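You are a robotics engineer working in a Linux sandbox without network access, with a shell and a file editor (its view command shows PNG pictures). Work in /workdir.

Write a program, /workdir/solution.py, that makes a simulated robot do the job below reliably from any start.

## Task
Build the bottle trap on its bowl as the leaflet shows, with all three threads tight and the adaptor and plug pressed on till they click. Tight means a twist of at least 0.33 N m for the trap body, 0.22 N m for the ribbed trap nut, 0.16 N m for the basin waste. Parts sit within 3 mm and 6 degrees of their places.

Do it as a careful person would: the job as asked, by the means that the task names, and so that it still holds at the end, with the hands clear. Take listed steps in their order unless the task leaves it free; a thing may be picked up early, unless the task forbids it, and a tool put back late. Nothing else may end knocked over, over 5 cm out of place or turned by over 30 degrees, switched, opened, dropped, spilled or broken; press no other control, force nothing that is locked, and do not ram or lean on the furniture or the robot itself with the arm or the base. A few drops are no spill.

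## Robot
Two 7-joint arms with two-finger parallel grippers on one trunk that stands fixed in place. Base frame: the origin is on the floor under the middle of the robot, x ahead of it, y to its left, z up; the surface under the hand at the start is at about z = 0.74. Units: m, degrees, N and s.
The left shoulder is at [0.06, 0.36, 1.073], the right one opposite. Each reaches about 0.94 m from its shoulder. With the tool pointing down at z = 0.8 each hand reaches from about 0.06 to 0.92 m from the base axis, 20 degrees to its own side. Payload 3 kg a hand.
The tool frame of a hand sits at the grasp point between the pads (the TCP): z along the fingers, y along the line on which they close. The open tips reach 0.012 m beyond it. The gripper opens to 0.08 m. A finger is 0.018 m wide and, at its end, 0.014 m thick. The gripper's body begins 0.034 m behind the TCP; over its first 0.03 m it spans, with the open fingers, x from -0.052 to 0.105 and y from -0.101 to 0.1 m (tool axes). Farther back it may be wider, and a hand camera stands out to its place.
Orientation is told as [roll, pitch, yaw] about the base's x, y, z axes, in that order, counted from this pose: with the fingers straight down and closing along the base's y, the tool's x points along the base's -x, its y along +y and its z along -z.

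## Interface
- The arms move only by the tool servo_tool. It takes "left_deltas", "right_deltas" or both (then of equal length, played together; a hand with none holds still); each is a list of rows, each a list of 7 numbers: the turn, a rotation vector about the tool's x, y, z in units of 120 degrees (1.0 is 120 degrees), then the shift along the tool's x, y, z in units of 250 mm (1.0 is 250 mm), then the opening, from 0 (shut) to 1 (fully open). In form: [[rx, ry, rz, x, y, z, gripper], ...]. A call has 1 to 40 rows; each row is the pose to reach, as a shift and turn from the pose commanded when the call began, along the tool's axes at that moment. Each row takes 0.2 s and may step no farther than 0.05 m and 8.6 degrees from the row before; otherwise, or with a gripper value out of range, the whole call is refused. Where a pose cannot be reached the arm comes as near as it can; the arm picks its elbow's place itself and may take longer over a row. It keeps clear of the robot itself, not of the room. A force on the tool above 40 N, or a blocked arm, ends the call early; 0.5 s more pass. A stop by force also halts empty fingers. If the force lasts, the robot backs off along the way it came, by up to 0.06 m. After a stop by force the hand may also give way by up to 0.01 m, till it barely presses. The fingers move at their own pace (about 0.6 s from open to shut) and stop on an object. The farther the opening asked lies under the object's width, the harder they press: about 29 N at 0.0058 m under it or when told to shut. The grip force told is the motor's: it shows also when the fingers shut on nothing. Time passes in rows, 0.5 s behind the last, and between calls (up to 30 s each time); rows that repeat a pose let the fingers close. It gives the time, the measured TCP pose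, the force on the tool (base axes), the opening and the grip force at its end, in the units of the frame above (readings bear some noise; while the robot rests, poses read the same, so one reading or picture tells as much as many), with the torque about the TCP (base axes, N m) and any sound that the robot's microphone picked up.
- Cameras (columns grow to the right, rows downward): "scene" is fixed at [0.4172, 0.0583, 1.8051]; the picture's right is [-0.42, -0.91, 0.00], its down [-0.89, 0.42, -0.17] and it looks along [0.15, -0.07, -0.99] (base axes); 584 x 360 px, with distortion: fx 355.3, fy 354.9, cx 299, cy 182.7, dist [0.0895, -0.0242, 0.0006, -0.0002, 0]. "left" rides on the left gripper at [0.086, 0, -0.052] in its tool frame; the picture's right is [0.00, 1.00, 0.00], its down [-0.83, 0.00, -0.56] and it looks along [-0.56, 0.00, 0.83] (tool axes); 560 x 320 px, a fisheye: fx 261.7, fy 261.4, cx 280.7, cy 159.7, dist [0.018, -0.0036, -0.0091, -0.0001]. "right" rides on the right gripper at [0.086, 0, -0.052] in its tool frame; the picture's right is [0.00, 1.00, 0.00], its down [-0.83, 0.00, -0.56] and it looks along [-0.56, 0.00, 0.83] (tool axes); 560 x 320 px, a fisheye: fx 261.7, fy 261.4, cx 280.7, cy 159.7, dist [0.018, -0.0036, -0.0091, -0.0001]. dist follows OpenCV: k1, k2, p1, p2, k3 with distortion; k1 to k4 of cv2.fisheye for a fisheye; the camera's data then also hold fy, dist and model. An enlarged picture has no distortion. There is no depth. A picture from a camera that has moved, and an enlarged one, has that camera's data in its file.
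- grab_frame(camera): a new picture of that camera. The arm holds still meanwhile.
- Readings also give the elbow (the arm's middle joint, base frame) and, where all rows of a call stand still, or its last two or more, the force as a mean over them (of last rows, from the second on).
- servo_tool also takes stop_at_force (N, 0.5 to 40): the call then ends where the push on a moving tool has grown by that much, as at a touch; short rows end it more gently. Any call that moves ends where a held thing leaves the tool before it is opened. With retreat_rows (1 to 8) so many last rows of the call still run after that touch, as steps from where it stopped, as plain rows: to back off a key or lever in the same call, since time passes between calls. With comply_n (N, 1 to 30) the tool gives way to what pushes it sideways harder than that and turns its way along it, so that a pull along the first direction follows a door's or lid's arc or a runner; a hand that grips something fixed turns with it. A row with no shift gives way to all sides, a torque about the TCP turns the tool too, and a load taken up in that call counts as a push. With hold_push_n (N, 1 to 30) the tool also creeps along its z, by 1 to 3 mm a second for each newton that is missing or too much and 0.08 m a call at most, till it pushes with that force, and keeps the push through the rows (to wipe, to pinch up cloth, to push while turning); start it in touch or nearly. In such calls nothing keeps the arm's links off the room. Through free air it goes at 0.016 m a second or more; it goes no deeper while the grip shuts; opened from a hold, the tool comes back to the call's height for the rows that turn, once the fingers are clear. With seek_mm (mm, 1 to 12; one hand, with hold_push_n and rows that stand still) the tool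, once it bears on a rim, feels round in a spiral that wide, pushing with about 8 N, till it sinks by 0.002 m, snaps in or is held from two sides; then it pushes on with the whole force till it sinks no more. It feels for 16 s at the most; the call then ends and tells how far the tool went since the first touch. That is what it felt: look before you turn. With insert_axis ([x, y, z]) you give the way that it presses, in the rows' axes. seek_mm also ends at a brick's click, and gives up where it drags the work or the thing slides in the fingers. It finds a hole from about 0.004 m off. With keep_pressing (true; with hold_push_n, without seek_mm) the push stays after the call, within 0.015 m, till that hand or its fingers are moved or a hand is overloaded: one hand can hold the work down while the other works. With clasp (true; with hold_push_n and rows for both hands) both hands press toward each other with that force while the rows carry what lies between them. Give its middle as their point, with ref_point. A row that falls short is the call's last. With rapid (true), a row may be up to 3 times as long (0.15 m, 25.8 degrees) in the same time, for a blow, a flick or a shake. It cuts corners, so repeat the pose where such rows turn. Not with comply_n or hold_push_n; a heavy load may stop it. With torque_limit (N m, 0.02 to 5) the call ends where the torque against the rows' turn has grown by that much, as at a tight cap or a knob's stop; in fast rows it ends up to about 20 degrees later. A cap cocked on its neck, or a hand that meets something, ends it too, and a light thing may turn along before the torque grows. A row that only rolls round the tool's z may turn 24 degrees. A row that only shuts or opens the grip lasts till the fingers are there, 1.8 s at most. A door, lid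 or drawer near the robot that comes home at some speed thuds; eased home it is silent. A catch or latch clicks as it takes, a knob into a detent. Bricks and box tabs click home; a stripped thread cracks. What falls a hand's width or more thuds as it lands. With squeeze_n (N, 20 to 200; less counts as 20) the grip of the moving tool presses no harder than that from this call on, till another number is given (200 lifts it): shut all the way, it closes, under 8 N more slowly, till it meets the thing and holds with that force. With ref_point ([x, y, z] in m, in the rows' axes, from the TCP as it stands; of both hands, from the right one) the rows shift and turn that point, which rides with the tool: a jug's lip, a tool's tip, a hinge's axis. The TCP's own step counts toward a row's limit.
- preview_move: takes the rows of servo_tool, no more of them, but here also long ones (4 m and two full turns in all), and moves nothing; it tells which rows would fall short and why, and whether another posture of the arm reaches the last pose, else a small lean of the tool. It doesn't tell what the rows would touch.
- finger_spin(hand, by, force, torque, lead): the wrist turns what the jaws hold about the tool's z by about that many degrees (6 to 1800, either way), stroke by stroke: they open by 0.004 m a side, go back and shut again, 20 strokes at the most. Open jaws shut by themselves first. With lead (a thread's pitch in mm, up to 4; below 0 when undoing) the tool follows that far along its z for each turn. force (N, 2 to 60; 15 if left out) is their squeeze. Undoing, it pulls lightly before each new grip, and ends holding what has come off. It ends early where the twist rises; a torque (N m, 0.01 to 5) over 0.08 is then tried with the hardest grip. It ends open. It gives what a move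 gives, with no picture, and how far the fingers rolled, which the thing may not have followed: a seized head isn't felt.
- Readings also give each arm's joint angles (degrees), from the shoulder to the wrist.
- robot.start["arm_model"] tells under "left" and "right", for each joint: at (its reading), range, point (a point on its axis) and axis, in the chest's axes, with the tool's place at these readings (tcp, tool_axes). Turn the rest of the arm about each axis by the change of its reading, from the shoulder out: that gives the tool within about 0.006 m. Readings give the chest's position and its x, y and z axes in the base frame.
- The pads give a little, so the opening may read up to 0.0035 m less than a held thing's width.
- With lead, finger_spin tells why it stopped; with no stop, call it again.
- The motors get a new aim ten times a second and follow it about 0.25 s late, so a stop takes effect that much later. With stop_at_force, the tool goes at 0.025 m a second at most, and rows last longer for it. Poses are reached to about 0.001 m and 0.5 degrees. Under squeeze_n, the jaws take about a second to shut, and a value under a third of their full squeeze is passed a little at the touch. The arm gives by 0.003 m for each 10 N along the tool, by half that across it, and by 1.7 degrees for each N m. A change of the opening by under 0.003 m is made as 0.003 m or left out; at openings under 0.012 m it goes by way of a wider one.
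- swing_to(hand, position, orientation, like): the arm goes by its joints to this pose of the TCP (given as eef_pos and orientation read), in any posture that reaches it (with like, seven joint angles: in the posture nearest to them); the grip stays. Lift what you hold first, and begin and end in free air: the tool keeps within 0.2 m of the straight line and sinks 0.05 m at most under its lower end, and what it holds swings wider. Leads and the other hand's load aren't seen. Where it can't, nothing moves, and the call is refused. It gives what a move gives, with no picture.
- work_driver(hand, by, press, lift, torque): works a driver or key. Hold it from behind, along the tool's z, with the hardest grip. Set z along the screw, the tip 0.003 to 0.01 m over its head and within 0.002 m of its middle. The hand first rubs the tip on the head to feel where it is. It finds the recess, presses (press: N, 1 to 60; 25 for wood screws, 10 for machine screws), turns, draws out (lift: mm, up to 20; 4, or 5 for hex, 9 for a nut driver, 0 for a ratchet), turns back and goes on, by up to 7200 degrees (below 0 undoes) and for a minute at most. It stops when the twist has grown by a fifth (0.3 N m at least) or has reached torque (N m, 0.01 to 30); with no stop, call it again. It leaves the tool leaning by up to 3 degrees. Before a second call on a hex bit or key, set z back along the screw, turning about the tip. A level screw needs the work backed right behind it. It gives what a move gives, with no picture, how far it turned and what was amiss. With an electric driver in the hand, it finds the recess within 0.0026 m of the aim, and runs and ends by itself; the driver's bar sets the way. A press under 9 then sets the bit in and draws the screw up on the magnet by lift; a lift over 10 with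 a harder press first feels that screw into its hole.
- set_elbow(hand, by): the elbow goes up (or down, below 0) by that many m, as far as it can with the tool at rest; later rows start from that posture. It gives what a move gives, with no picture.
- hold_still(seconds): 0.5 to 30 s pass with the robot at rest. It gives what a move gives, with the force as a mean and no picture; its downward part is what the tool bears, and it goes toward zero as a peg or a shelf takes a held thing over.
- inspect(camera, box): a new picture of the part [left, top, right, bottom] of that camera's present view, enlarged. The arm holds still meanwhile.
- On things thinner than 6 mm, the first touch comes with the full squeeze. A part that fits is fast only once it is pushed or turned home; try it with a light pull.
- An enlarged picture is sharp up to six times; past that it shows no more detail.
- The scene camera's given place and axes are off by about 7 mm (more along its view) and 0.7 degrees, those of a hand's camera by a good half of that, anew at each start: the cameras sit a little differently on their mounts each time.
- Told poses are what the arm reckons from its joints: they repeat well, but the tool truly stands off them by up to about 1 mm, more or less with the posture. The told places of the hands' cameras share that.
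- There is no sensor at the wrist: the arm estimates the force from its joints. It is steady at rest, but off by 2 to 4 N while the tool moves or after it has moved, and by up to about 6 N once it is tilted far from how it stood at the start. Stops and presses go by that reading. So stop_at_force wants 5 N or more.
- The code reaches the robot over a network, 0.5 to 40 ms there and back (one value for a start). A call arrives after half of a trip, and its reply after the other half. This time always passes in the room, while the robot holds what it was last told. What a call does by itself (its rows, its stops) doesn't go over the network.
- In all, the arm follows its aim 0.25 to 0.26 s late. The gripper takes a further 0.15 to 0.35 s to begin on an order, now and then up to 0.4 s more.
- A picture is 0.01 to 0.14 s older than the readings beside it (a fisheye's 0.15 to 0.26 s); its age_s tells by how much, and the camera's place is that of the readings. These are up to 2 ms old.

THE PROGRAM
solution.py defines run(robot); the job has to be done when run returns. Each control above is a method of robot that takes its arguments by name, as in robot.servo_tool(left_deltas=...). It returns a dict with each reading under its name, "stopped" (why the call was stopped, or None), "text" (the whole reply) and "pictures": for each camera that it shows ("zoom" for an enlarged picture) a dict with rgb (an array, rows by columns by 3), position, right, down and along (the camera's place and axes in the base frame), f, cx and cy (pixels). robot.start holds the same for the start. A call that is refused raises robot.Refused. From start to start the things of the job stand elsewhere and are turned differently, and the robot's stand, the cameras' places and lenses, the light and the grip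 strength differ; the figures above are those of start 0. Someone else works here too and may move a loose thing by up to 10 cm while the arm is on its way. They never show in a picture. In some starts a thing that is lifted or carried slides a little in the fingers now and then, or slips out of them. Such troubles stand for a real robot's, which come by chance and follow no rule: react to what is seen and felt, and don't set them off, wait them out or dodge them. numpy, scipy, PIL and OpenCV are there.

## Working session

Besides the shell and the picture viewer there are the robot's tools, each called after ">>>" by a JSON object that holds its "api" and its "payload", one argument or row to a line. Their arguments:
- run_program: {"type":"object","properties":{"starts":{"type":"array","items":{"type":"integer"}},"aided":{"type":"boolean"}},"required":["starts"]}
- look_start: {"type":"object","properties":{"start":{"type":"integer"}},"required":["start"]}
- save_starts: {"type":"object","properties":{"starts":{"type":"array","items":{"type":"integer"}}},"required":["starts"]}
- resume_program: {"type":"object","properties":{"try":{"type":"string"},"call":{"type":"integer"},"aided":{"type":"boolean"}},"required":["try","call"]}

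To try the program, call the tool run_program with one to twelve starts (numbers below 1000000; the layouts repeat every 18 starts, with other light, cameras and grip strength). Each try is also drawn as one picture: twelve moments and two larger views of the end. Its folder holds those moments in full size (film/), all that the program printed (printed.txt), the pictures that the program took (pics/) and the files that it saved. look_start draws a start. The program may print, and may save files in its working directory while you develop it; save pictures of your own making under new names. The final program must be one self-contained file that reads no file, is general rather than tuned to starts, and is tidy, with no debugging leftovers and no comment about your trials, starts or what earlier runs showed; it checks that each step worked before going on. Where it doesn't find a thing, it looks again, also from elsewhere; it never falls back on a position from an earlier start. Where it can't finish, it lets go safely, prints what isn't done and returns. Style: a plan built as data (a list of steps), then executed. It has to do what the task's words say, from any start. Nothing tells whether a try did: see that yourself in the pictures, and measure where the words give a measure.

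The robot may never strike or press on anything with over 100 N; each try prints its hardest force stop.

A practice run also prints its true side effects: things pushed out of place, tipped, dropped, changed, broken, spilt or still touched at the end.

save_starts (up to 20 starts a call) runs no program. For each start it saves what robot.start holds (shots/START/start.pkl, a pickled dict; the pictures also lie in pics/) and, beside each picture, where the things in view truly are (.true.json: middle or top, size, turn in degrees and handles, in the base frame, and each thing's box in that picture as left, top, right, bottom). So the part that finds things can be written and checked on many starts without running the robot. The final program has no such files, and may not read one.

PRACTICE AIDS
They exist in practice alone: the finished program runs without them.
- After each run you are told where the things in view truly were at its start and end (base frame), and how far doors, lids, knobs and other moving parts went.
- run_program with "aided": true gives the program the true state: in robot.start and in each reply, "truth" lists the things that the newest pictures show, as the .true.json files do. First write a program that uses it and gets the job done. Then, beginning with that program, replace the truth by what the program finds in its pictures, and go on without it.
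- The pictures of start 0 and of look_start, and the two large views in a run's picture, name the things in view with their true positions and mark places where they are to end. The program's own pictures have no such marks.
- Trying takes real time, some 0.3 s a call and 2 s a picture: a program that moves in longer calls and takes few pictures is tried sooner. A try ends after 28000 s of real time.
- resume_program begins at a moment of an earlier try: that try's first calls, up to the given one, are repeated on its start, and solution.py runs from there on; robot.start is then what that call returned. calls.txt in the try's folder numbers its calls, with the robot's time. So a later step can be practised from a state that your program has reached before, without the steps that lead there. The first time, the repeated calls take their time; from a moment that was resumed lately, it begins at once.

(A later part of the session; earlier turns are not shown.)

```bash
cd /workdir && ls && wc -l src/* && cat dev/cfg.json
```

```text
__pycache__
base0.py
base1.py
build.sh
dev
last.sh
m1.py
mont.py
pics
runs
shots
solution.py
src
start0
view
  232 src/a_geometry.py
   58 src/b_parts.py
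  260 src/c_vision.py
  222 src/d_arms.py
  161 src/e_bench.py
  633 src/f_job.py
  224 src/g_plan.py
 1790 total
{"mishaps":16,"keep":1,"resume":{}}
```

```bash
cd /workdir && cat src/f_job.py
```

```text
# ---------------------------------------------------------------- getting about and finding things

HOVER, NUDGE = 0.07, 0.04
SURE = 0.5
ROOMY, TIGHT = 6 * MM, 2 * MM


def headings(step=15):
    return [turn("z", bearing)[:3, 1] for bearing in range(0, 360, step)]


def all_round(band, lean=0):
    return [Grip(band, across, lean) for across in headings()]


class Scout:
    """Moves the arms over the bench and keeps the bench up to date with what their cameras see."""

    def __init__(self, robot):
        self.arms, self.bench = [Arm(robot, "left"), Arm(robot, "right")], Bench()
        self.chance, self.setbacks = np.random.default_rng(0), 0

    def other(self, arm):
        return self.arms[arm is self.arms[0]]

    def free_arms(self):
        return [arm for arm in self.arms if not arm.engaged]

    def nearest(self, point):
        return min(self.free_arms(), key=lambda arm: length(arm.linkage.points[1] - point))

    def holder(self, arm):
        """The points of the other hand, if that is holding the work."""
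        other = self.other(arm)
        return [apply(other.pose, gripper(other.width))] if other.engaged else []

    def cruise(self, arm, goal):
        """Go up, over all that is in the way, and down to the goal, turning as the joints allow."""
        (joints,), (strain,) = arm.linkage.solve([goal])
        if np.isinf(strain):
            raise Mishap(f"the {arm.side} arm can't reach there")
        count = 2 + int(max(apart(arm.aim, goal)[0] / 0.03, np.abs(joints - arm.joints).max() / 0.1))
        poses = arm.linkage.forward(np.linspace(arm.joints, joints, count))[0]
        poses[:, :3, 3] = np.linspace(arm.aim[:3, 3], goal[:3, 3], count)
        poses[0], poses[-1] = arm.aim, goal
        points = [gripper(arm.width)]
        if arm.load:
            points.append(apply(arm.load.pose, PARTS[arm.load.name].shape.skin))
        relief = self.bench.relief(floor=self.bench.top(self.bench.loose()), more=self.holder(arm))
        lacking = 0.015 - relief.clearance(poses, np.vstack(points), 0.02)
        rows_apart = np.abs(np.arange(count) - np.arange(count)[:, None])
        lifts = np.maximum(lacking - 0.02 * np.maximum(rows_apart - 1, 0), 0).max(1)
        rows = [arm.aim]
        for pose in [*map(raised, poses, lifts), goal]:
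            rows += arm.rows_to(pose, 0.04, rows[-1])
        if not arm.glide(rows[1:]):
            arm.glide(arm.rows_to(raised(arm.aim, 0.06), 0.02))
            arm.swing(raised(goal, lifts.max() + 0.06), joints)
            arm.move(goal)

    def park(self, arm):
        if not arm.engaged and not near(arm.pose, arm.home, 0.02, 10):
            self.cruise(arm, arm.home)

    def travel(self, arm, goal):
        self.park(self.other(arm))
        self.cruise(arm, goal)

    def rate(self, arm, poses, opening, meant=(), leeway=0.0, approach=UP * HOVER, margin=ROOMY):
        """The cost of each pose: infinite where the hand meets something or the arm can't go.

        The hand keeps the margin, a third of it from the parts that are meant, and may sink into things by leeway."""
        poses, points, others = np.array(poses), gripper(opening), self.bench.relief(meant, more=self.holder(arm))
        room = np.minimum(self.bench.relief().clearance(poses, points, margin / 3), others.clearance(poses, points, margin))
        free, costs = room + leeway > 1.5 * MM, np.full(len(poses), np.inf)
        if free.any():
            poses = poses[free]
            strains = arm.linkage.solve(np.r_[poses, shift(*approach) @ poses])[1].reshape(2, -1)
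            costs[free] = (strains.mean(0) + 2 * (others.clearance(poses, points, 16 * MM) + leeway < 0)
                           + [apart(arm.pose, pose)[1] / 200 for pose in poses]
                           + min(self.setbacks, 3) * self.chance.random(len(poses)))
        return costs

    def face(self, arm, point, distance, yaws=range(-180, 180, 30), leans=(0, 15, 30, 45), slant=34):
        """Bring the arm's camera to that distance from the point; tells whether it could."""
        for lean in leans:
            poses = [arm.viewpoint(point, distance, yaw, lean, slant) for yaw in yaws]
            costs = self.rate(arm, poses, arm.width, leeway=-0.01, approach=UP * 0.01)
            if np.isfinite(costs.min()):
                self.travel(arm, poses[costs.argmin()])
                return True
        return False

    def covers(self, name, point):
        """All that may hide the named part at this point: other parts, fingers and what they hold."""
        covers = self.bench.covers(name, point)
        for arm in self.arms:
            if length(arm.pose[:3, 3] - point) < 0.2:
                covers.append((fingers(round(arm.width / MM)), arm.pose))
                if arm.load and arm.load.name != name:
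                    covers.append((PARTS[arm.load.name].shape, arm.pose @ arm.load.pose))
        return covers

    def recognise(self, name, guesses, picture, offsets, stiffness):
        """The share and pose of a part's best match in a close picture. A ring must be of its colour."""
        part = PARTS[name]
        picture = picture.only(part, self.bench.wood()) if part.wall else picture
        return match(part.shape, guesses, picture, self.covers(name, guesses[0][:3, 3]), offsets, stiffness)

    def spot(self, arm, name, known, reach):
        """Look at a part from close by; gives its pose, or None if it isn't within reach of the known one."""
        shape = PARTS[name].shape
        picture = arm.look(apply(known, shape.middle), shape.radius + reach + 8 * MM)
        guesses = depths(shape, known, picture, reach)
        if PARTS[name].wall:
            guesses += [about(known[:3, 3], twist([0, 0, 0, *0.2 * axis])) @ known for axis in headings(45)]
        share, pose = self.recognise(name, guesses, picture, level(reach, 1.5 * MM), firmness(4, 6))
        return pose if share > SURE else None

    def look_again(self, arm, name):
        """Bring a loose part's pose up to date; tells whether it is about where it was."""
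        bench, known = self.bench, self.bench.poses[name]
        pose = self.spot(arm, name, known, 0.012)
        if pose is None:
            bench.lose(name, known)
            return False
        bench.note(name, pose)
        return near(known, bench.poses[name], 0.012, 12)

    def confirm(self, name):
        middle = self.bench.middle(name)
        if self.face(self.nearest(middle), middle, 0.14 + PARTS[name].shape.radius):
            self.look_again(self.nearest(middle), name)

    def find_bench(self):
        """Find the board and the leaflet from high above."""
        pictures = []
        for ahead, aside in ((0.45, 0.28), (0.55, 0.2), (0.38, 0.36)):
            for arm in self.arms:
                self.cruise(arm, shift(ahead, aside * arm.sign, 1.15) @ turn("y", 10) @ DOWN)
                pictures.append(arm.look_wide())
            share, board = find_board(pictures)
            if share > 0.35:
                self.bench.board, self.bench.leaflet = board, find_leaflet(pictures, board)[1]
                self.bench.poses["bowl"] = board
                return
        raise Mishap("the board is not in sight")

    def calibrate(self, arm):
        """Find how the arm's camera sits, and the bowl, from views of the bowl from several sides."""
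        bench, shape, mark = self.bench, PARTS["bowl"].shape, UP * 0.045
        views = ((0.3, 0, (0, 15, 30), 18), (0.19, -80, (0, 15, 30), 34), (0.19, -40, (30, 45), 34),
                 (0.17, 0, (0, 15, 30), 40), (0.19, 40, (20, 35), 28), (0.19, 80, (0, 15, 30), 34))
        pictures = [arm.look(apply(bench.board, mark), 0.055) for distance, yaw, leans, slant in views
                    if self.face(arm, apply(bench.board, mark), distance, [yaw], leans, slant)]
        for reach in (0.018, 0.006):
            matches = [(picture, *match(shape, depths(shape, bench.board, picture, reach), picture, [],
                                        level(reach, 1.5 * MM), firmness(5, 1))) for picture in pictures]
            sightings = [(picture, apply(pose, mark)) for picture, share, pose in matches if share > SURE]
            if len(sightings) < 3:
                self.find_bench()
                raise Mishap("the bowl is not in sight")
            point = calibrate(arm.camera, sightings, apply(bench.board, mark)[2])
            bench.board = bench.poses["bowl"] = moved_to(bench.board, [*point[:2], bench.board[2, 3]])

    def scan(self, names, aims, distance, yaws, places):
        """Take pictures of the aims and hunt for these parts in them; gives those that are still missing."""
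        bench, pictures = self.bench, []
        for aim in aims:
            arm = self.nearest(aim)
            pictures += [arm.look(aim, 0.48 * distance) for yaw in yaws if self.face(arm, aim, distance, [yaw], slant=26)]
        for upset in (False, True):
            for name in [name for name in names if name not in bench.poses]:
                part = PARTS[name]
                stances = [pose for pose in part.shape.resting([22, 158] * upset)
                           if (upset or (tilt(pose) < 1 if part.shape.round else 80 < tilt(pose) < 100))
                           and (part.foot or tilt(pose) < 91)]
                for share, pose in hunt(part, stances, pictures, places, bench.wood(), bench.taken)[:2]:
                    if share > 0.3 and name not in bench.poses:
                        bench.note(name, pose, 8)
                        if share < 0.55 or tilt(pose) > 8:
                            self.confirm(name)
        return [name for name in names if name not in bench.poses]

    def scan_bench(self, names, yaw):
        aims = apply(self.bench.board, lattice([-0.05], [0.52, 0.32, 0.11, -0.11, -0.32, -0.52], [0]))
        places = apply(self.bench.board, lattice(span(-0.27, 0.27, 0.09), span(-0.54, 0.54, 0.09), [0]))
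        return self.scan(names, aims, 0.45, [yaw], places)

    def search(self, name):
        """Look for a part where it was last known, then everywhere from several sides."""
        hint = self.bench.hints.get(name)
        if hint is not None and not self.scan([name], [hint[:3, 3]], 0.33, [-40, 40],
                                              apply(hint, lattice(*[span(-0.135, 0.135, 0.09)] * 2, [0]))):
            return
        if all(self.scan_bench([name], yaw) for yaw in self.chance.permutation([-45, 0, 45])):
            raise Mishap(f"the {PARTS[name].title} is not in sight")

    def survey(self):
        self.find_bench()
        for arm in self.arms[::-1]:
            self.calibrate(arm)
        missing = self.scan_bench([name for name in PARTS if name not in self.bench.poses], 0)
        if missing:
            self.scan_bench(missing, 45)


# ---------------------------------------------------------------- handling the parts

class Fitter(Scout):
    """Picks parts up, sets them down and fastens them."""

    def grips(self, name, flipping, step):
        """The ways to take a loose part, the handiest first, each with the pose that it goes by."""
        part, pose = PARTS[name], self.bench.poses[name]
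        poses = [pose] if part.foot else [pose, pose @ part.shape.flip]
        if part.wall and not (part.top and self.bench.on_peg(name)):
            kinds = [((0, 5), lean, side * part.wall) for lean in (0, 15, 30) for side in (1, -1)]
        elif flipping:
            kinds = [(part.foot, lean, 0) for lean in range(90, 271, 15) if part.foot]
        else:
            kinds = [(part.top, lean, 0) for lean in ((0, 15, 30) if part.wall else range(-90, 91, 15))]
        ways = [(Grip(band, across, lean, pinch), pose)
                for pose in poses for across in headings(step) for band, lean, pinch in kinds]
        return sorted([way for way in ways if Grip.suits(*way)], key=lambda way: Grip.awkwardness(*way))

    def keyed(self, name, seat):
        """Whether it matters which way a part points on this seat."""
        return not PARTS[name].shape.round and self.bench.on_trap(seat)

    def placings(self, arm, name, held, seat, opening):
        """The cost and the tool's pose of the best way to set a held part on its seat. One that is laid on its side
        is best taken up again if its top points at the robot."""
        leeway = 0.01 * bool(PARTS[name].wall)
        if opening < 0.02:
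            seat = moved_to(seat, [*seat[:2, 3], self.bench.relief().height(seat[:3, 3], 0.026) - 3 * MM])
        poses = [about(apply(seat, PARTS[name].shape.middle), turn("z", bearing)) @ seat @ inverse(held)
                 for bearing in range(0, 360, 360 if self.keyed(name, seat) else 15)]
        costs = self.rate(arm, poses, opening, self.bench.stack, leeway, UP * 0.09) + 10 * (poses @ held)[:, 0, 2]
        return costs.min(), poses[costs.argmin()]

    def choose(self, name, seat=None, flipping=False, margin=ROOMY):
        """The arm and grip that best take a part, and on to its seat if one is given; None if none do."""
        ways, onward = self.grips(name, flipping, 15 if margin == ROOMY else 5), {}
        for first in range(0, len(ways), 72):
            batch, choices = ways[first:first + 72], []
            for arm in self.free_arms():
                costs = self.rate(arm, [grip.on(pose) for grip, pose in batch], batch[0][0].opening, [name],
                                  0.01 * bool(batch[0][0].pinch), margin=margin)
                for cost, (grip, pose) in zip(costs, batch):
                    kind = arm.side, grip.lean, grip.pinch, self.keyed(name, seat) and tuple(grip.across)
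                    if np.isfinite(cost) and seat is not None and kind not in onward:
                        onward[kind] = self.placings(arm, name, inverse(grip.on(pose)) @ pose if kind[3] else grip.held(),
                                                     seat, grip.opening)[0]
                    choices.append((cost + onward.get(kind, 0) + grip.awkwardness(pose), arm, grip, pose))
            cost, arm, grip, pose = min(choices, key=lambda choice: choice[0])
            if np.isfinite(cost):
                self.bench.poses[name] = pose
                return arm, grip
        return None

    def lever(self, arm, name, grip):
        """Tip a ring that hugs its peg, so that the wall to be pinched stands clear."""
        pose, side = self.bench.poses[name], np.sign(grip.pinch)
        radius = PARTS[name].shape.solids[0].section[:, 0].mean()
        self.straddle(arm, name, pose, Grip((25, 5), grip.across))
        arm.set_jaws(2 * radius + MM)
        hinge = moved_to(arm.aim @ DOWN, pose[:3, 3] - side * radius * grip.across)
        tipping = hinge @ turn("x", 6 * side) @ inverse(hinge)
        slip = shift(*-3 * MM * side * grip.across)
        arm.follow([tipping @ arm.aim, slip @ tipping @ arm.aim])
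        arm.set_jaws(0.066)
        self.bench.poses[name] = slip @ hinge @ turn("x", 9 * side) @ inverse(hinge) @ pose
        arm.rise(0.025)
        arm.move(raised(grip.on(self.bench.poses[name]), HOVER))
< truncated lines 276-371 >
...y:
                bench.lose(name, pose)
            arm.load = Load(name, inverse(arm.pose) @ pose, arm.width, pose)
            arm.rise(0.03)
            return arm
        raise Mishap(f"the {PARTS[name].title} is not where it seemed to be")

    def close_in(self, arm, name, pose, grip):
        """Take hold of a part from the side; gives the part's pose."""
        self.travel(arm, grip.on(pose) @ shift(0, 0, -HOVER))
        arm.set_jaws(grip.opening)
        seen = self.spot(arm, name, pose, 6 * MM)
        if seen is not None:
            pose = shift(*(grip.on(seen) - grip.on(pose))[:3, 3] * LEVEL) @ pose if name in self.bench.stack else seen
        arm.engaged = True
        arm.move(grip.on(pose) @ shift(0, 0, -0.045))
        arm.feel(grip.on(pose), 8)
        if not near(arm.pose, grip.on(pose), 4 * MM, 4):
            raise Mishap(f"the {arm.side} hand could not get round the {PARTS[name].title}")
        self.clasp(arm, name, grip)
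        return pose

    def back_off(self, arm):
        """Let go and draw back along the fingers."""
        arm.set_jaws(max(arm.opening, arm.width + 0.02))
        arm.move(arm.aim @ shift(0, 0, -HOVER), 0.015)
        arm.engaged = False

    def hand_over(self, giver):
        """Pass a part that is held by its foot to the other hand, which takes it by its top."""
        taker, load, meetings = self.other(giver), giver.load, []
        for ahead, swivel, roll, side in lattice([0.45, 0.55], [-20, 0, 20], range(0, 360, 45), [1, -1]):
            pose = shift(ahead, 0, 1.06) @ turn("z", swivel - 90 * giver.sign) @ turn("y", 90) @ turn("z", roll)
            tool = pose @ inverse(load.pose)
            meetings.append((pose, tool, Grip(PARTS[load.name].top, side * np.cross(tool[:3, 1], pose[:3, 2]))))
        aside = np.array([0, HOVER * giver.sign, 0])
        costs = (self.rate(giver, [tool for _, tool, _ in meetings], WIDEST, approach=aside)
                 + self.rate(taker, [grip.on(pose) for pose, _, grip in meetings], WIDEST, approach=-aside))
        pose, tool, grip = meetings[costs.argmin()]
        self.travel(giver, tool)
        self.look_in_hand(giver, giver.look(pose[:3, 3], 0.06))
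        giver.engaged = True
        try:
            pose = self.close_in(taker, load.name, giver.pose @ load.pose, grip)
        finally:
            giver.engaged = False
        self.back_off(giver)
        taker.load, taker.engaged = replace(load, pose=inverse(taker.pose) @ pose, width=taker.width), False
        return taker

    def can_place(self, arm, seat):
        return np.isfinite(self.placings(arm, arm.load.name, arm.load.pose, seat, arm.load.opening)[0])

    def fetch(self, name, seat):
        """Get a part into a hand that can bring it to its seat; gives that arm.

        One that is taken by its foot goes from hand to hand. One that can't go there at once is first put aside."""
        for _ in range(3):
            arm = self.pick(name, seat)
            if arm.load.pose[2, 2] > 0.6:
                arm = self.hand_over(arm)
            if self.can_place(arm, seat):
                return arm
            self.put_aside(arm)
        raise Mishap(f"there is no way to bring the {PARTS[name].title} to its place")

    def look_in_hand(self, arm, picture):
        """Find how the part sits in the fingers. It counts as unmoved unless the picture clearly says otherwise,
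        which a view along its axis hardly can."""
        load, held, pivot = arm.load, arm.pose @ arm.load.pose, arm.pose @ shift(0, 0, 4 * MM)
        guesses = [pivot @ turn("xy", (roll, pitch)) @ inverse(pivot) @ held for pitch in (0, -8, 8, -16, 16, -28, 28)
                   for roll in ((0, -8, 8, -16, 16, -24, 24) if load.pinched else (0,))]
        slides = lattice(span(-0.01, 0.01, MM), span(-2 * MM, 2 * MM, MM) if load.pinched else [0], span(-0.01, 0.01, MM))
        matches = [self.recognise(load.name, guesses, picture, slides @ arm.pose[:3, :3].T,
                                  firmness(3, 6) if load.pinched else firmness((3, 0.5, 3), (2, 6, 2), arm.pose))]
        if not load.pinched:
            share, pose = self.recognise(load.name, [held @ turn("z", yaw) for yaw in (0, -6, 6)], picture,
                                         np.zeros((1, 3)), firmness(0.4, (1, 1, 8), held))
            matches.append((share + 0.1 + 0.2 * (unit((held - picture.pose)[:3, 3]) @ held[:3, 2]) ** 8, pose))
        share, pose = best_of(matches, 1)[0]
        if share > SURE:
            load.pose = inverse(arm.pose) @ pose

    def take_aim(self, arm, seat, onto):
        """Look at the held part and at the one that it goes onto; gives the seat and whether it was seen.
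        The flatter the view, the less it counts along its line of sight."""
        bench, held = self.bench, arm.pose @ arm.load.pose
        top = apply(held, UP * PARTS[arm.load.name].shape.height)
        mouth = apply(bench.poses[onto], UP * PARTS[onto].shape.height) if onto else held[:3, 3]
        picture = arm.look((top + mouth) / 2 - 0.005 * UP, length(top - mouth) / 2 + 0.035)
        self.look_in_hand(arm, picture)
        if not onto or not picture.shows(mouth, 0.018):
            return seat, not onto
        share, pose = self.recognise(onto, [bench.poses[onto]], picture, level(4 * MM, MM), firmness((3, 3, 0.2), (0.5, 0.5, 2)))
        if share < 0.7 * SURE:
            return seat, False
        change, sight = (apply(pose, UP * PARTS[onto].shape.height) - mouth) * LEVEL, unit(mouth - picture.pose[:3, 3])
        doubt = max(0, 1 - (sight[2] / length(sight * LEVEL)) ** 2)
        bench.poses[onto] = shift(*change - doubt * unit(sight * LEVEL) * (change @ unit(sight * LEVEL))) @ bench.poses[onto]
        return moved_to(seat, [*bench.poses[onto][:2, 3], seat[2, 3]]), True

    def lower(self, arm, goal, enough):
        """Feel the tool down toward the goal till it is low enough. Where the part catches, try a little aside,
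        mostly along the line of sight."""
        sight = unit((arm.pose[:3, :3] @ LENS) * LEVEL)
        for along, across in ((0, 0), (0, 0), (2, 0), (-2, 0), (1, 1.7), (-1, 1.7), (-1, -1.7), (1, -1.7), (4, 0), (-4, 0)):
            aside = shift(*(along * sight + across * np.cross(UP, sight)) * MM) @ goal
            if along:
                arm.move(raised(arm.aim, 4 * MM), 4 * MM)
                arm.move(moved_to(aside, [*aside[:2, 3], arm.aim[2, 3]]), 4 * MM)
            arm.feel(aside, 6)
            if arm.pose[2, 3] < enough:
                return
        arm.rise(0.03)
        raise Mishap(f"the {PARTS[arm.load.name].title} caught on its way down")

    def set_down(self, arm, seat, fall, onto=None):
        """Lower the held part to within fall of its seat, aiming at the part that it goes onto, and let go: it slides
        the rest of the way. A ring only goes till the fingers meet something."""
        bench, load = self.bench, arm.load
        mouth = bench.top(bench.stack) if onto else seat[2, 3]

        def carrying(foot):
            place = moved_to(seat, [*seat[:2, 3], foot])
            return (place if self.keyed(load.name, seat) else aligned(arm.pose @ load.pose, place)) @ inverse(load.pose)

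        for _ in range(3):
            cost, planned = self.placings(arm, load.name, load.pose, seat, load.opening)
            if np.isinf(cost):
                raise Mishap(f"the {PARTS[load.name].title} can't be set down as it is held")
            seat = raised(planned @ load.pose, seat[2, 3] - (planned @ load.pose)[2, 3])
            self.travel(arm, raised(seat, mouth + 0.04 - seat[2, 3]) @ inverse(load.pose))
            seat, aimed = self.take_aim(arm, seat, onto)
            if apart(carrying(mouth), planned)[1] < 8:
                break
        arm.move(carrying(mouth + 0.01), 0.015)
        if not aimed:
            seat, _ = self.take_aim(arm, seat, onto)
            arm.move(carrying(mouth + 0.008))
        if PARTS[load.name].wall:
            arm.feel(carrying(max(seat[2, 3], mouth - 0.012) - MM), 5)
        else:
            self.lower(arm, carrying(seat[2, 3] - 3 * MM), carrying(seat[2, 3] + fall)[2, 3])
        bench.poses[load.name] = aligned(arm.pose @ load.pose, seat)
        arm.set_jaws(load.opening)
        arm.rise(0.03 + (max(0, bench.top(bench.stack) - arm.aim[2, 3]) if onto else 0))

    def put_aside(self, arm, fall=0.012):
        """Set the held part down on a bare spot: upright if the hand allows, else the way that it lay."""
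        spot, shape, taken = self.bench.free_spot(arm.sign, self.holder(arm)), PARTS[arm.load.name].shape, arm.load.taken
        lying = spot @ shift(*-apply(taken, shape.middle)[:2], 3 * MM - apply(taken, shape.skin)[:, 2].min()) @ taken
        self.set_down(arm, spot if self.can_place(arm, spot) else lying, fall)

    def examine(self, arm, name, seat):
        """Bring the pose of a part on the trap up to date: it may be on this seat, below it or stuck above it."""
        bench, shape = self.bench, PARTS[name].shape
        rim = max(bench.top(bench.stack - {name}) - seat[2, 3], 0)
        guesses = [raised(seat, rise) @ turn("z", yaw) for rise in sorted(np.arange(0 if PARTS[name].wall else -0.012, rim + 0.009, 3 * MM), key=abs)
                   for yaw in range(0, 360, 360 if shape.round else 10)]
        guesses += [raised(seat, rim - 4 * MM) @ turn("z", yaw) @ shift(aside * MM, 0, 0) @ turn("y", slant) for yaw in range(0, 360, 30)
                    for slant, aside in ((8, 0), (16, 1), (26, 3), (36, 6), (46, 9)) if shape.round]
        point = apply(seat, UP * max(shape.height - 0.02, rim / 2))
        for yaws in (range(-180, 180, 30), (50, 80), (-50, -80)):
            if self.face(arm, point, 0.17, yaws):
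                share, pose = self.recognise(name, guesses, arm.look(point, 0.04 + shape.radius / 2),
                                             level(4.5 * MM, 1.5 * MM), firmness(4, 6))
                if share > SURE:
                    bench.poses[name] = upright(pose, shape.middle) if name in bench.stack else pose
                    return
        if name in bench.poses:
            bench.lose(name, seat)
        raise Mishap(f"the {PARTS[name].title} is not on the trap")

    def stand_over(self, name, pose, arms, grips, motion=np.eye(4)):
        """Bring the handiest arm over a part on the trap that is to make this motion; gives the arm and its grip."""
        costs = np.array([sum(self.rate(arm, [move @ grip.on(pose) for grip in grips], grips[0].opening, self.bench.stack | {name})
                              for move in (np.eye(4), motion)) / 2
                          + [grip.awkwardness(pose) + 10 * abs(grip.across @ pose[:3, 2]) for grip in grips] for arm in arms])
        if np.isinf(costs.min()):
            raise Mishap(f"no hand can get over the {PARTS[name].title}")
        which, how = np.unravel_index(costs.argmin(), costs.shape)
        self.travel(arms[which], raised(grips[how].on(pose), HOVER))
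        return arms[which], grips[how]

    def push(self, arm, name, axis, grip, opening, depth, force):
        """Set the fingertips on a part's top, that far apart about an upright axis, and press them down
        by depth or to that force; gives the reply."""
        touch = replace(grip, band=(0, 8)).on(moved_to(axis, [*axis[:2, 3], self.bench.top([name])]))
        arm.move(raised(touch, 0.02), 0.015)
        arm.set_jaws(opening)
        arm.move(raised(touch, 0.004))
        reply = arm.feel(raised(touch, -depth), force, 1.2 * MM)
        arm.move(raised(touch, 0.05), 0.015)
        return reply

    def settle(self, name, seat):
        """Take a ring that hangs askew on the trap, level it about its low side and ease it down; gives the arm."""
        bench, pose, part = self.bench, self.bench.poses[name], PARTS[name]
        radii, mouth = part.shape.solids[0].section[:, 0], bench.top(bench.stack)
        righted = upright(pose, -radii.min() * unit(pose[2, :3] * LEVEL))
        righted[2, 3] = min(mouth - MM, bench.top([name]) - part.shape.height)
        righting = righted @ inverse(pose)
        grips = [grip for lean in (0, 15, -15, 30, -30) for grip in all_round((radii.max() / MM, 3.5), lean)]
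        arm, grip = self.stand_over(name, pose, self.arms, grips, righting)
        try:
            self.straddle(arm, name, pose, grip)
        finally:
            bench.lose(name, pose)
        arm.set_jaws(2 * radii.mean() + MM)
        arm.follow(arm.rows_to(righting @ arm.aim, 2.5 * MM))
        arm.feel(raised(arm.aim, max(seat[2, 3] - righted[2, 3], -0.012)), 5)
        arm.set_jaws(grip.opening)
        arm.rise(0.05)
        return arm

    def steady(self, name, band):
        """Hold a mounted part from the side, camera down, with the arm that the work from above needs less.
        That arm comes by its joints, since in another posture its wrist would reach the board."""
        pose = self.bench.poses[name]
        grips, above = all_round(band, -95), [raised(grip.on(pose), 0.07) for grip in all_round(band)]
        starts = [grip.on(pose) @ shift(0, 0, -HOVER) for grip in grips]
        costs = np.array([self.rate(arm, [grip.on(pose) for grip in grips], WIDEST, self.bench.stack, approach=0 * UP)
                          + self.rate(arm, starts, WIDEST, approach=0.15 * UP)
                          + [4 * (1 + arm.sign * grip.on(pose)[1, 2]) for grip in grips]
                          + self.rate(self.other(arm), above, WIDEST).min() for arm in self.arms])
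        if np.isinf(costs.min()):
            raise Mishap(f"no hand can hold the {PARTS[name].title}")
        which, how = np.unravel_index(costs.argmin(), costs.shape)
        for arm in self.arms:
            self.park(arm)
        arm, start = self.arms[which], raised(starts[how], 0.15)
        arm.swing(start, arm.linkage.solve([start])[0][0])
        self.close_in(arm, name, pose, grips[how])

    def tighten(self, arm, name, grip, torque):
        """With the open fingers round a threaded part, turn it till it bears that torque; gives what it bore, or 0.
        The reading's zero drifts as the arm moves, so it is taken again with the fingers open."""
        for _ in range(4):
            zero = arm.twist
            self.clasp(arm, name, grip)
            firm, reading = arm.wring(zero - torque - 0.05), arm.twist
            arm.set_jaws(grip.opening)
            if not firm:
                break
            if arm.twist - reading > torque:
                return arm.twist - reading
        return 0

    def free_hands(self, fall=0.012):
        """Let go of the trap and put down whatever is still held."""
        for arm in self.arms:
            if arm.engaged:
                self.back_off(arm)
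        for arm in self.arms:
            if arm.load:
                self.put_aside(arm, fall)

    def finish(self):
        with suppress(Mishap):
            self.free_hands(fall=HOVER)
        for arm in self.arms:
            with suppress(Mishap):
                self.park(arm)
```

```bash
cd /workdir && sed -n 270,375p src/f_job.py
```

```text
        slip = shift(*-3 * MM * side * grip.across)
        arm.follow([tipping @ arm.aim, slip @ tipping @ arm.aim])
        arm.set_jaws(0.066)
        self.bench.poses[name] = slip @ hinge @ turn("x", 9 * side) @ inverse(hinge) @ pose
        arm.rise(0.025)
        arm.move(raised(grip.on(self.bench.poses[name]), HOVER))

    def straddle(self, arm, name, pose, grip):
        """From above, lower the open fingers round a part at this pose, or till they stand on what it lies on."""
        goal = grip.on(pose)
        arm.set_jaws(grip.opening)
        arm.move(raised(goal, 0.045))
        for _ in range(2):
            reply = arm.feel(goal, 5 if grip.pinch else 7)
            if arm.pose[2, 3] - goal[2, 3] < (9 if PARTS[name].wall else 2.5) * MM:
                if PARTS[name].wall and reply["stopped"]:
                    arm.follow([raised(arm.aim, -MM)])
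                return
        arm.rise(0.05)
        raise Mishap(f"the fingers met something on their way to the {PARTS[name].title}")

    def clasp(self, arm, name, grip):
        """Shut the fingers on a part and check their width and their hold."""
        arm.set_jaws(0, 20 if PARTS[name].wall else 200)
        low, high = (1.5, 8) if grip.pinch else (2 * grip.band[0] - 5, 2 * grip.band[0] + 3)
        if not low * MM < arm.width < high * MM or arm.squeeze < 6:
            arm.set_jaws(grip.opening)
            raise Mishap(f"the fingers missed the {PARTS[name].title}")

    def can_take(self, name):
        return bool(self.choose(name) or self.choose(name, flipping=True))

    def foresight(self):
        """A copy with a bench of its own, to try things out on."""
        twin = copy(self)
        twin.bench = deepcopy(self.bench)
        return twin

    def nudge(self, name):
        """Push a part toward open ground with the shut fingers, as low on it as they can get."""
        bench, skin, middle = self.bench, self.bench.skin(name), self.bench.middle(name)
        arm, points, relief, others, pushes = self.nearest(middle), gripper(0), bench.relief(), bench.relief([name]), []
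        for way in headings(30):
            swept, goal = np.vstack([skin + gone * way for gone in span(0.01, NUDGE, 0.01)]), middle + NUDGE * way
            hindrance = (200 * np.mean(others.height(swept, 0) > swept[:, 2] + 2 * MM) + 10 * bench.crowding(goal, others)
                         + 30 * length(goal - [0.45, 0, TABLE]))
            for yaw, lean, gap in lattice(range(0, 360, 90), [0, -30, 30, -55, 55], [0.008, 0.016, 0.024]):
                behind = middle - (((middle - skin) @ way).max() + gap) * way
                start = Grip((0, 0), apply(turn("z", yaw), way), lean).on(shift(*behind))
                path = [shift(*gone * way) @ start for gone in span(0, gap + NUDGE - 0.01, 0.012)]
                sink = min(*relief.clearance([start], points, 2 * MM), *others.clearance(path, points, 4 * MM)) - 2 * MM
                if middle[2] - sink < skin[:, 2].max():
                    pushes.append((hindrance - 200 * sink + abs(lean) / 30 + self.setbacks * self.chance.random(),
                                   raised(start, -sink), raised(path[-1], -sink)))
        bench.lose(name, bench.poses[name])
        for _, start, end in sorted(pushes, key=lambda push: push[0]):
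            if arm.linkage.solve([raised(start, HOVER), start, end])[1].max() < 6:
                self.travel(arm, raised(start, HOVER))
                arm.set_jaws(0)
                if not arm.feel(start, 7)["stopped"]:
                    arm.feel(end, 8)
                return arm.rise(HOVER)
        raise Mishap(f"there is no way to take the {PARTS[name].title}")

    def make_way(self, name):
        """Free a part that no hand can take: move its nearest neighbour if those are the trouble, else the part."""
        bench, foresight = self.bench, self.foresight()
        gaps = {other: length(bench.middle(other) - bench.middle(name)) for other in bench.loose() if other != name}
        neighbours = [other for other in sorted(gaps, key=gaps.get) if gaps[other] < 0.14]
        for other in neighbours:
            del foresight.bench.poses[other]
        movable = next(filter(self.choose, neighbours), None) if foresight.can_take(name) else None
        if movable:
            self.put_aside(self.pick(movable))
        else:
            self.nudge(name)

    def pick(self, name, seat=None):
        """Take a part: if it can be done, so that it can go straight to its seat. Gives the arm."""
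        bench = self.bench
        for _ in range(5):
            if name not in bench.poses:
                self.search(name)
            choice = next(filter(None, (self.choose(name, goal, flipping, margin) for margin in (ROOMY, TIGHT)
                                        for goal, flipping in ((seat, False), (None, False), (None, True)))), None)
            if choice is None:
                self.make_way(name)
                continue
            arm, grip = choice
            self.travel(arm, raised(grip.on(bench.poses[name]), HOVER))
            arm.set_jaws(0.066 if grip.pinch else grip.opening)
            if not self.look_again(arm, name):
                continue
            if name == "seal" and bench.on_peg(name):
                self.lever(arm, name, grip)
                if not self.look_again(arm, name) or bench.on_peg(name):
                    continue
            pose = bench.poses[name]
            try:
                self.straddle(arm, name, pose, grip)
                self.clasp(arm, name, grip)
            finally:
                bench.lose(name, pose)
            arm.load = Load(name, inverse(arm.pose) @ pose, arm.width, pose)
            arm.rise(0.03)
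            return arm
```

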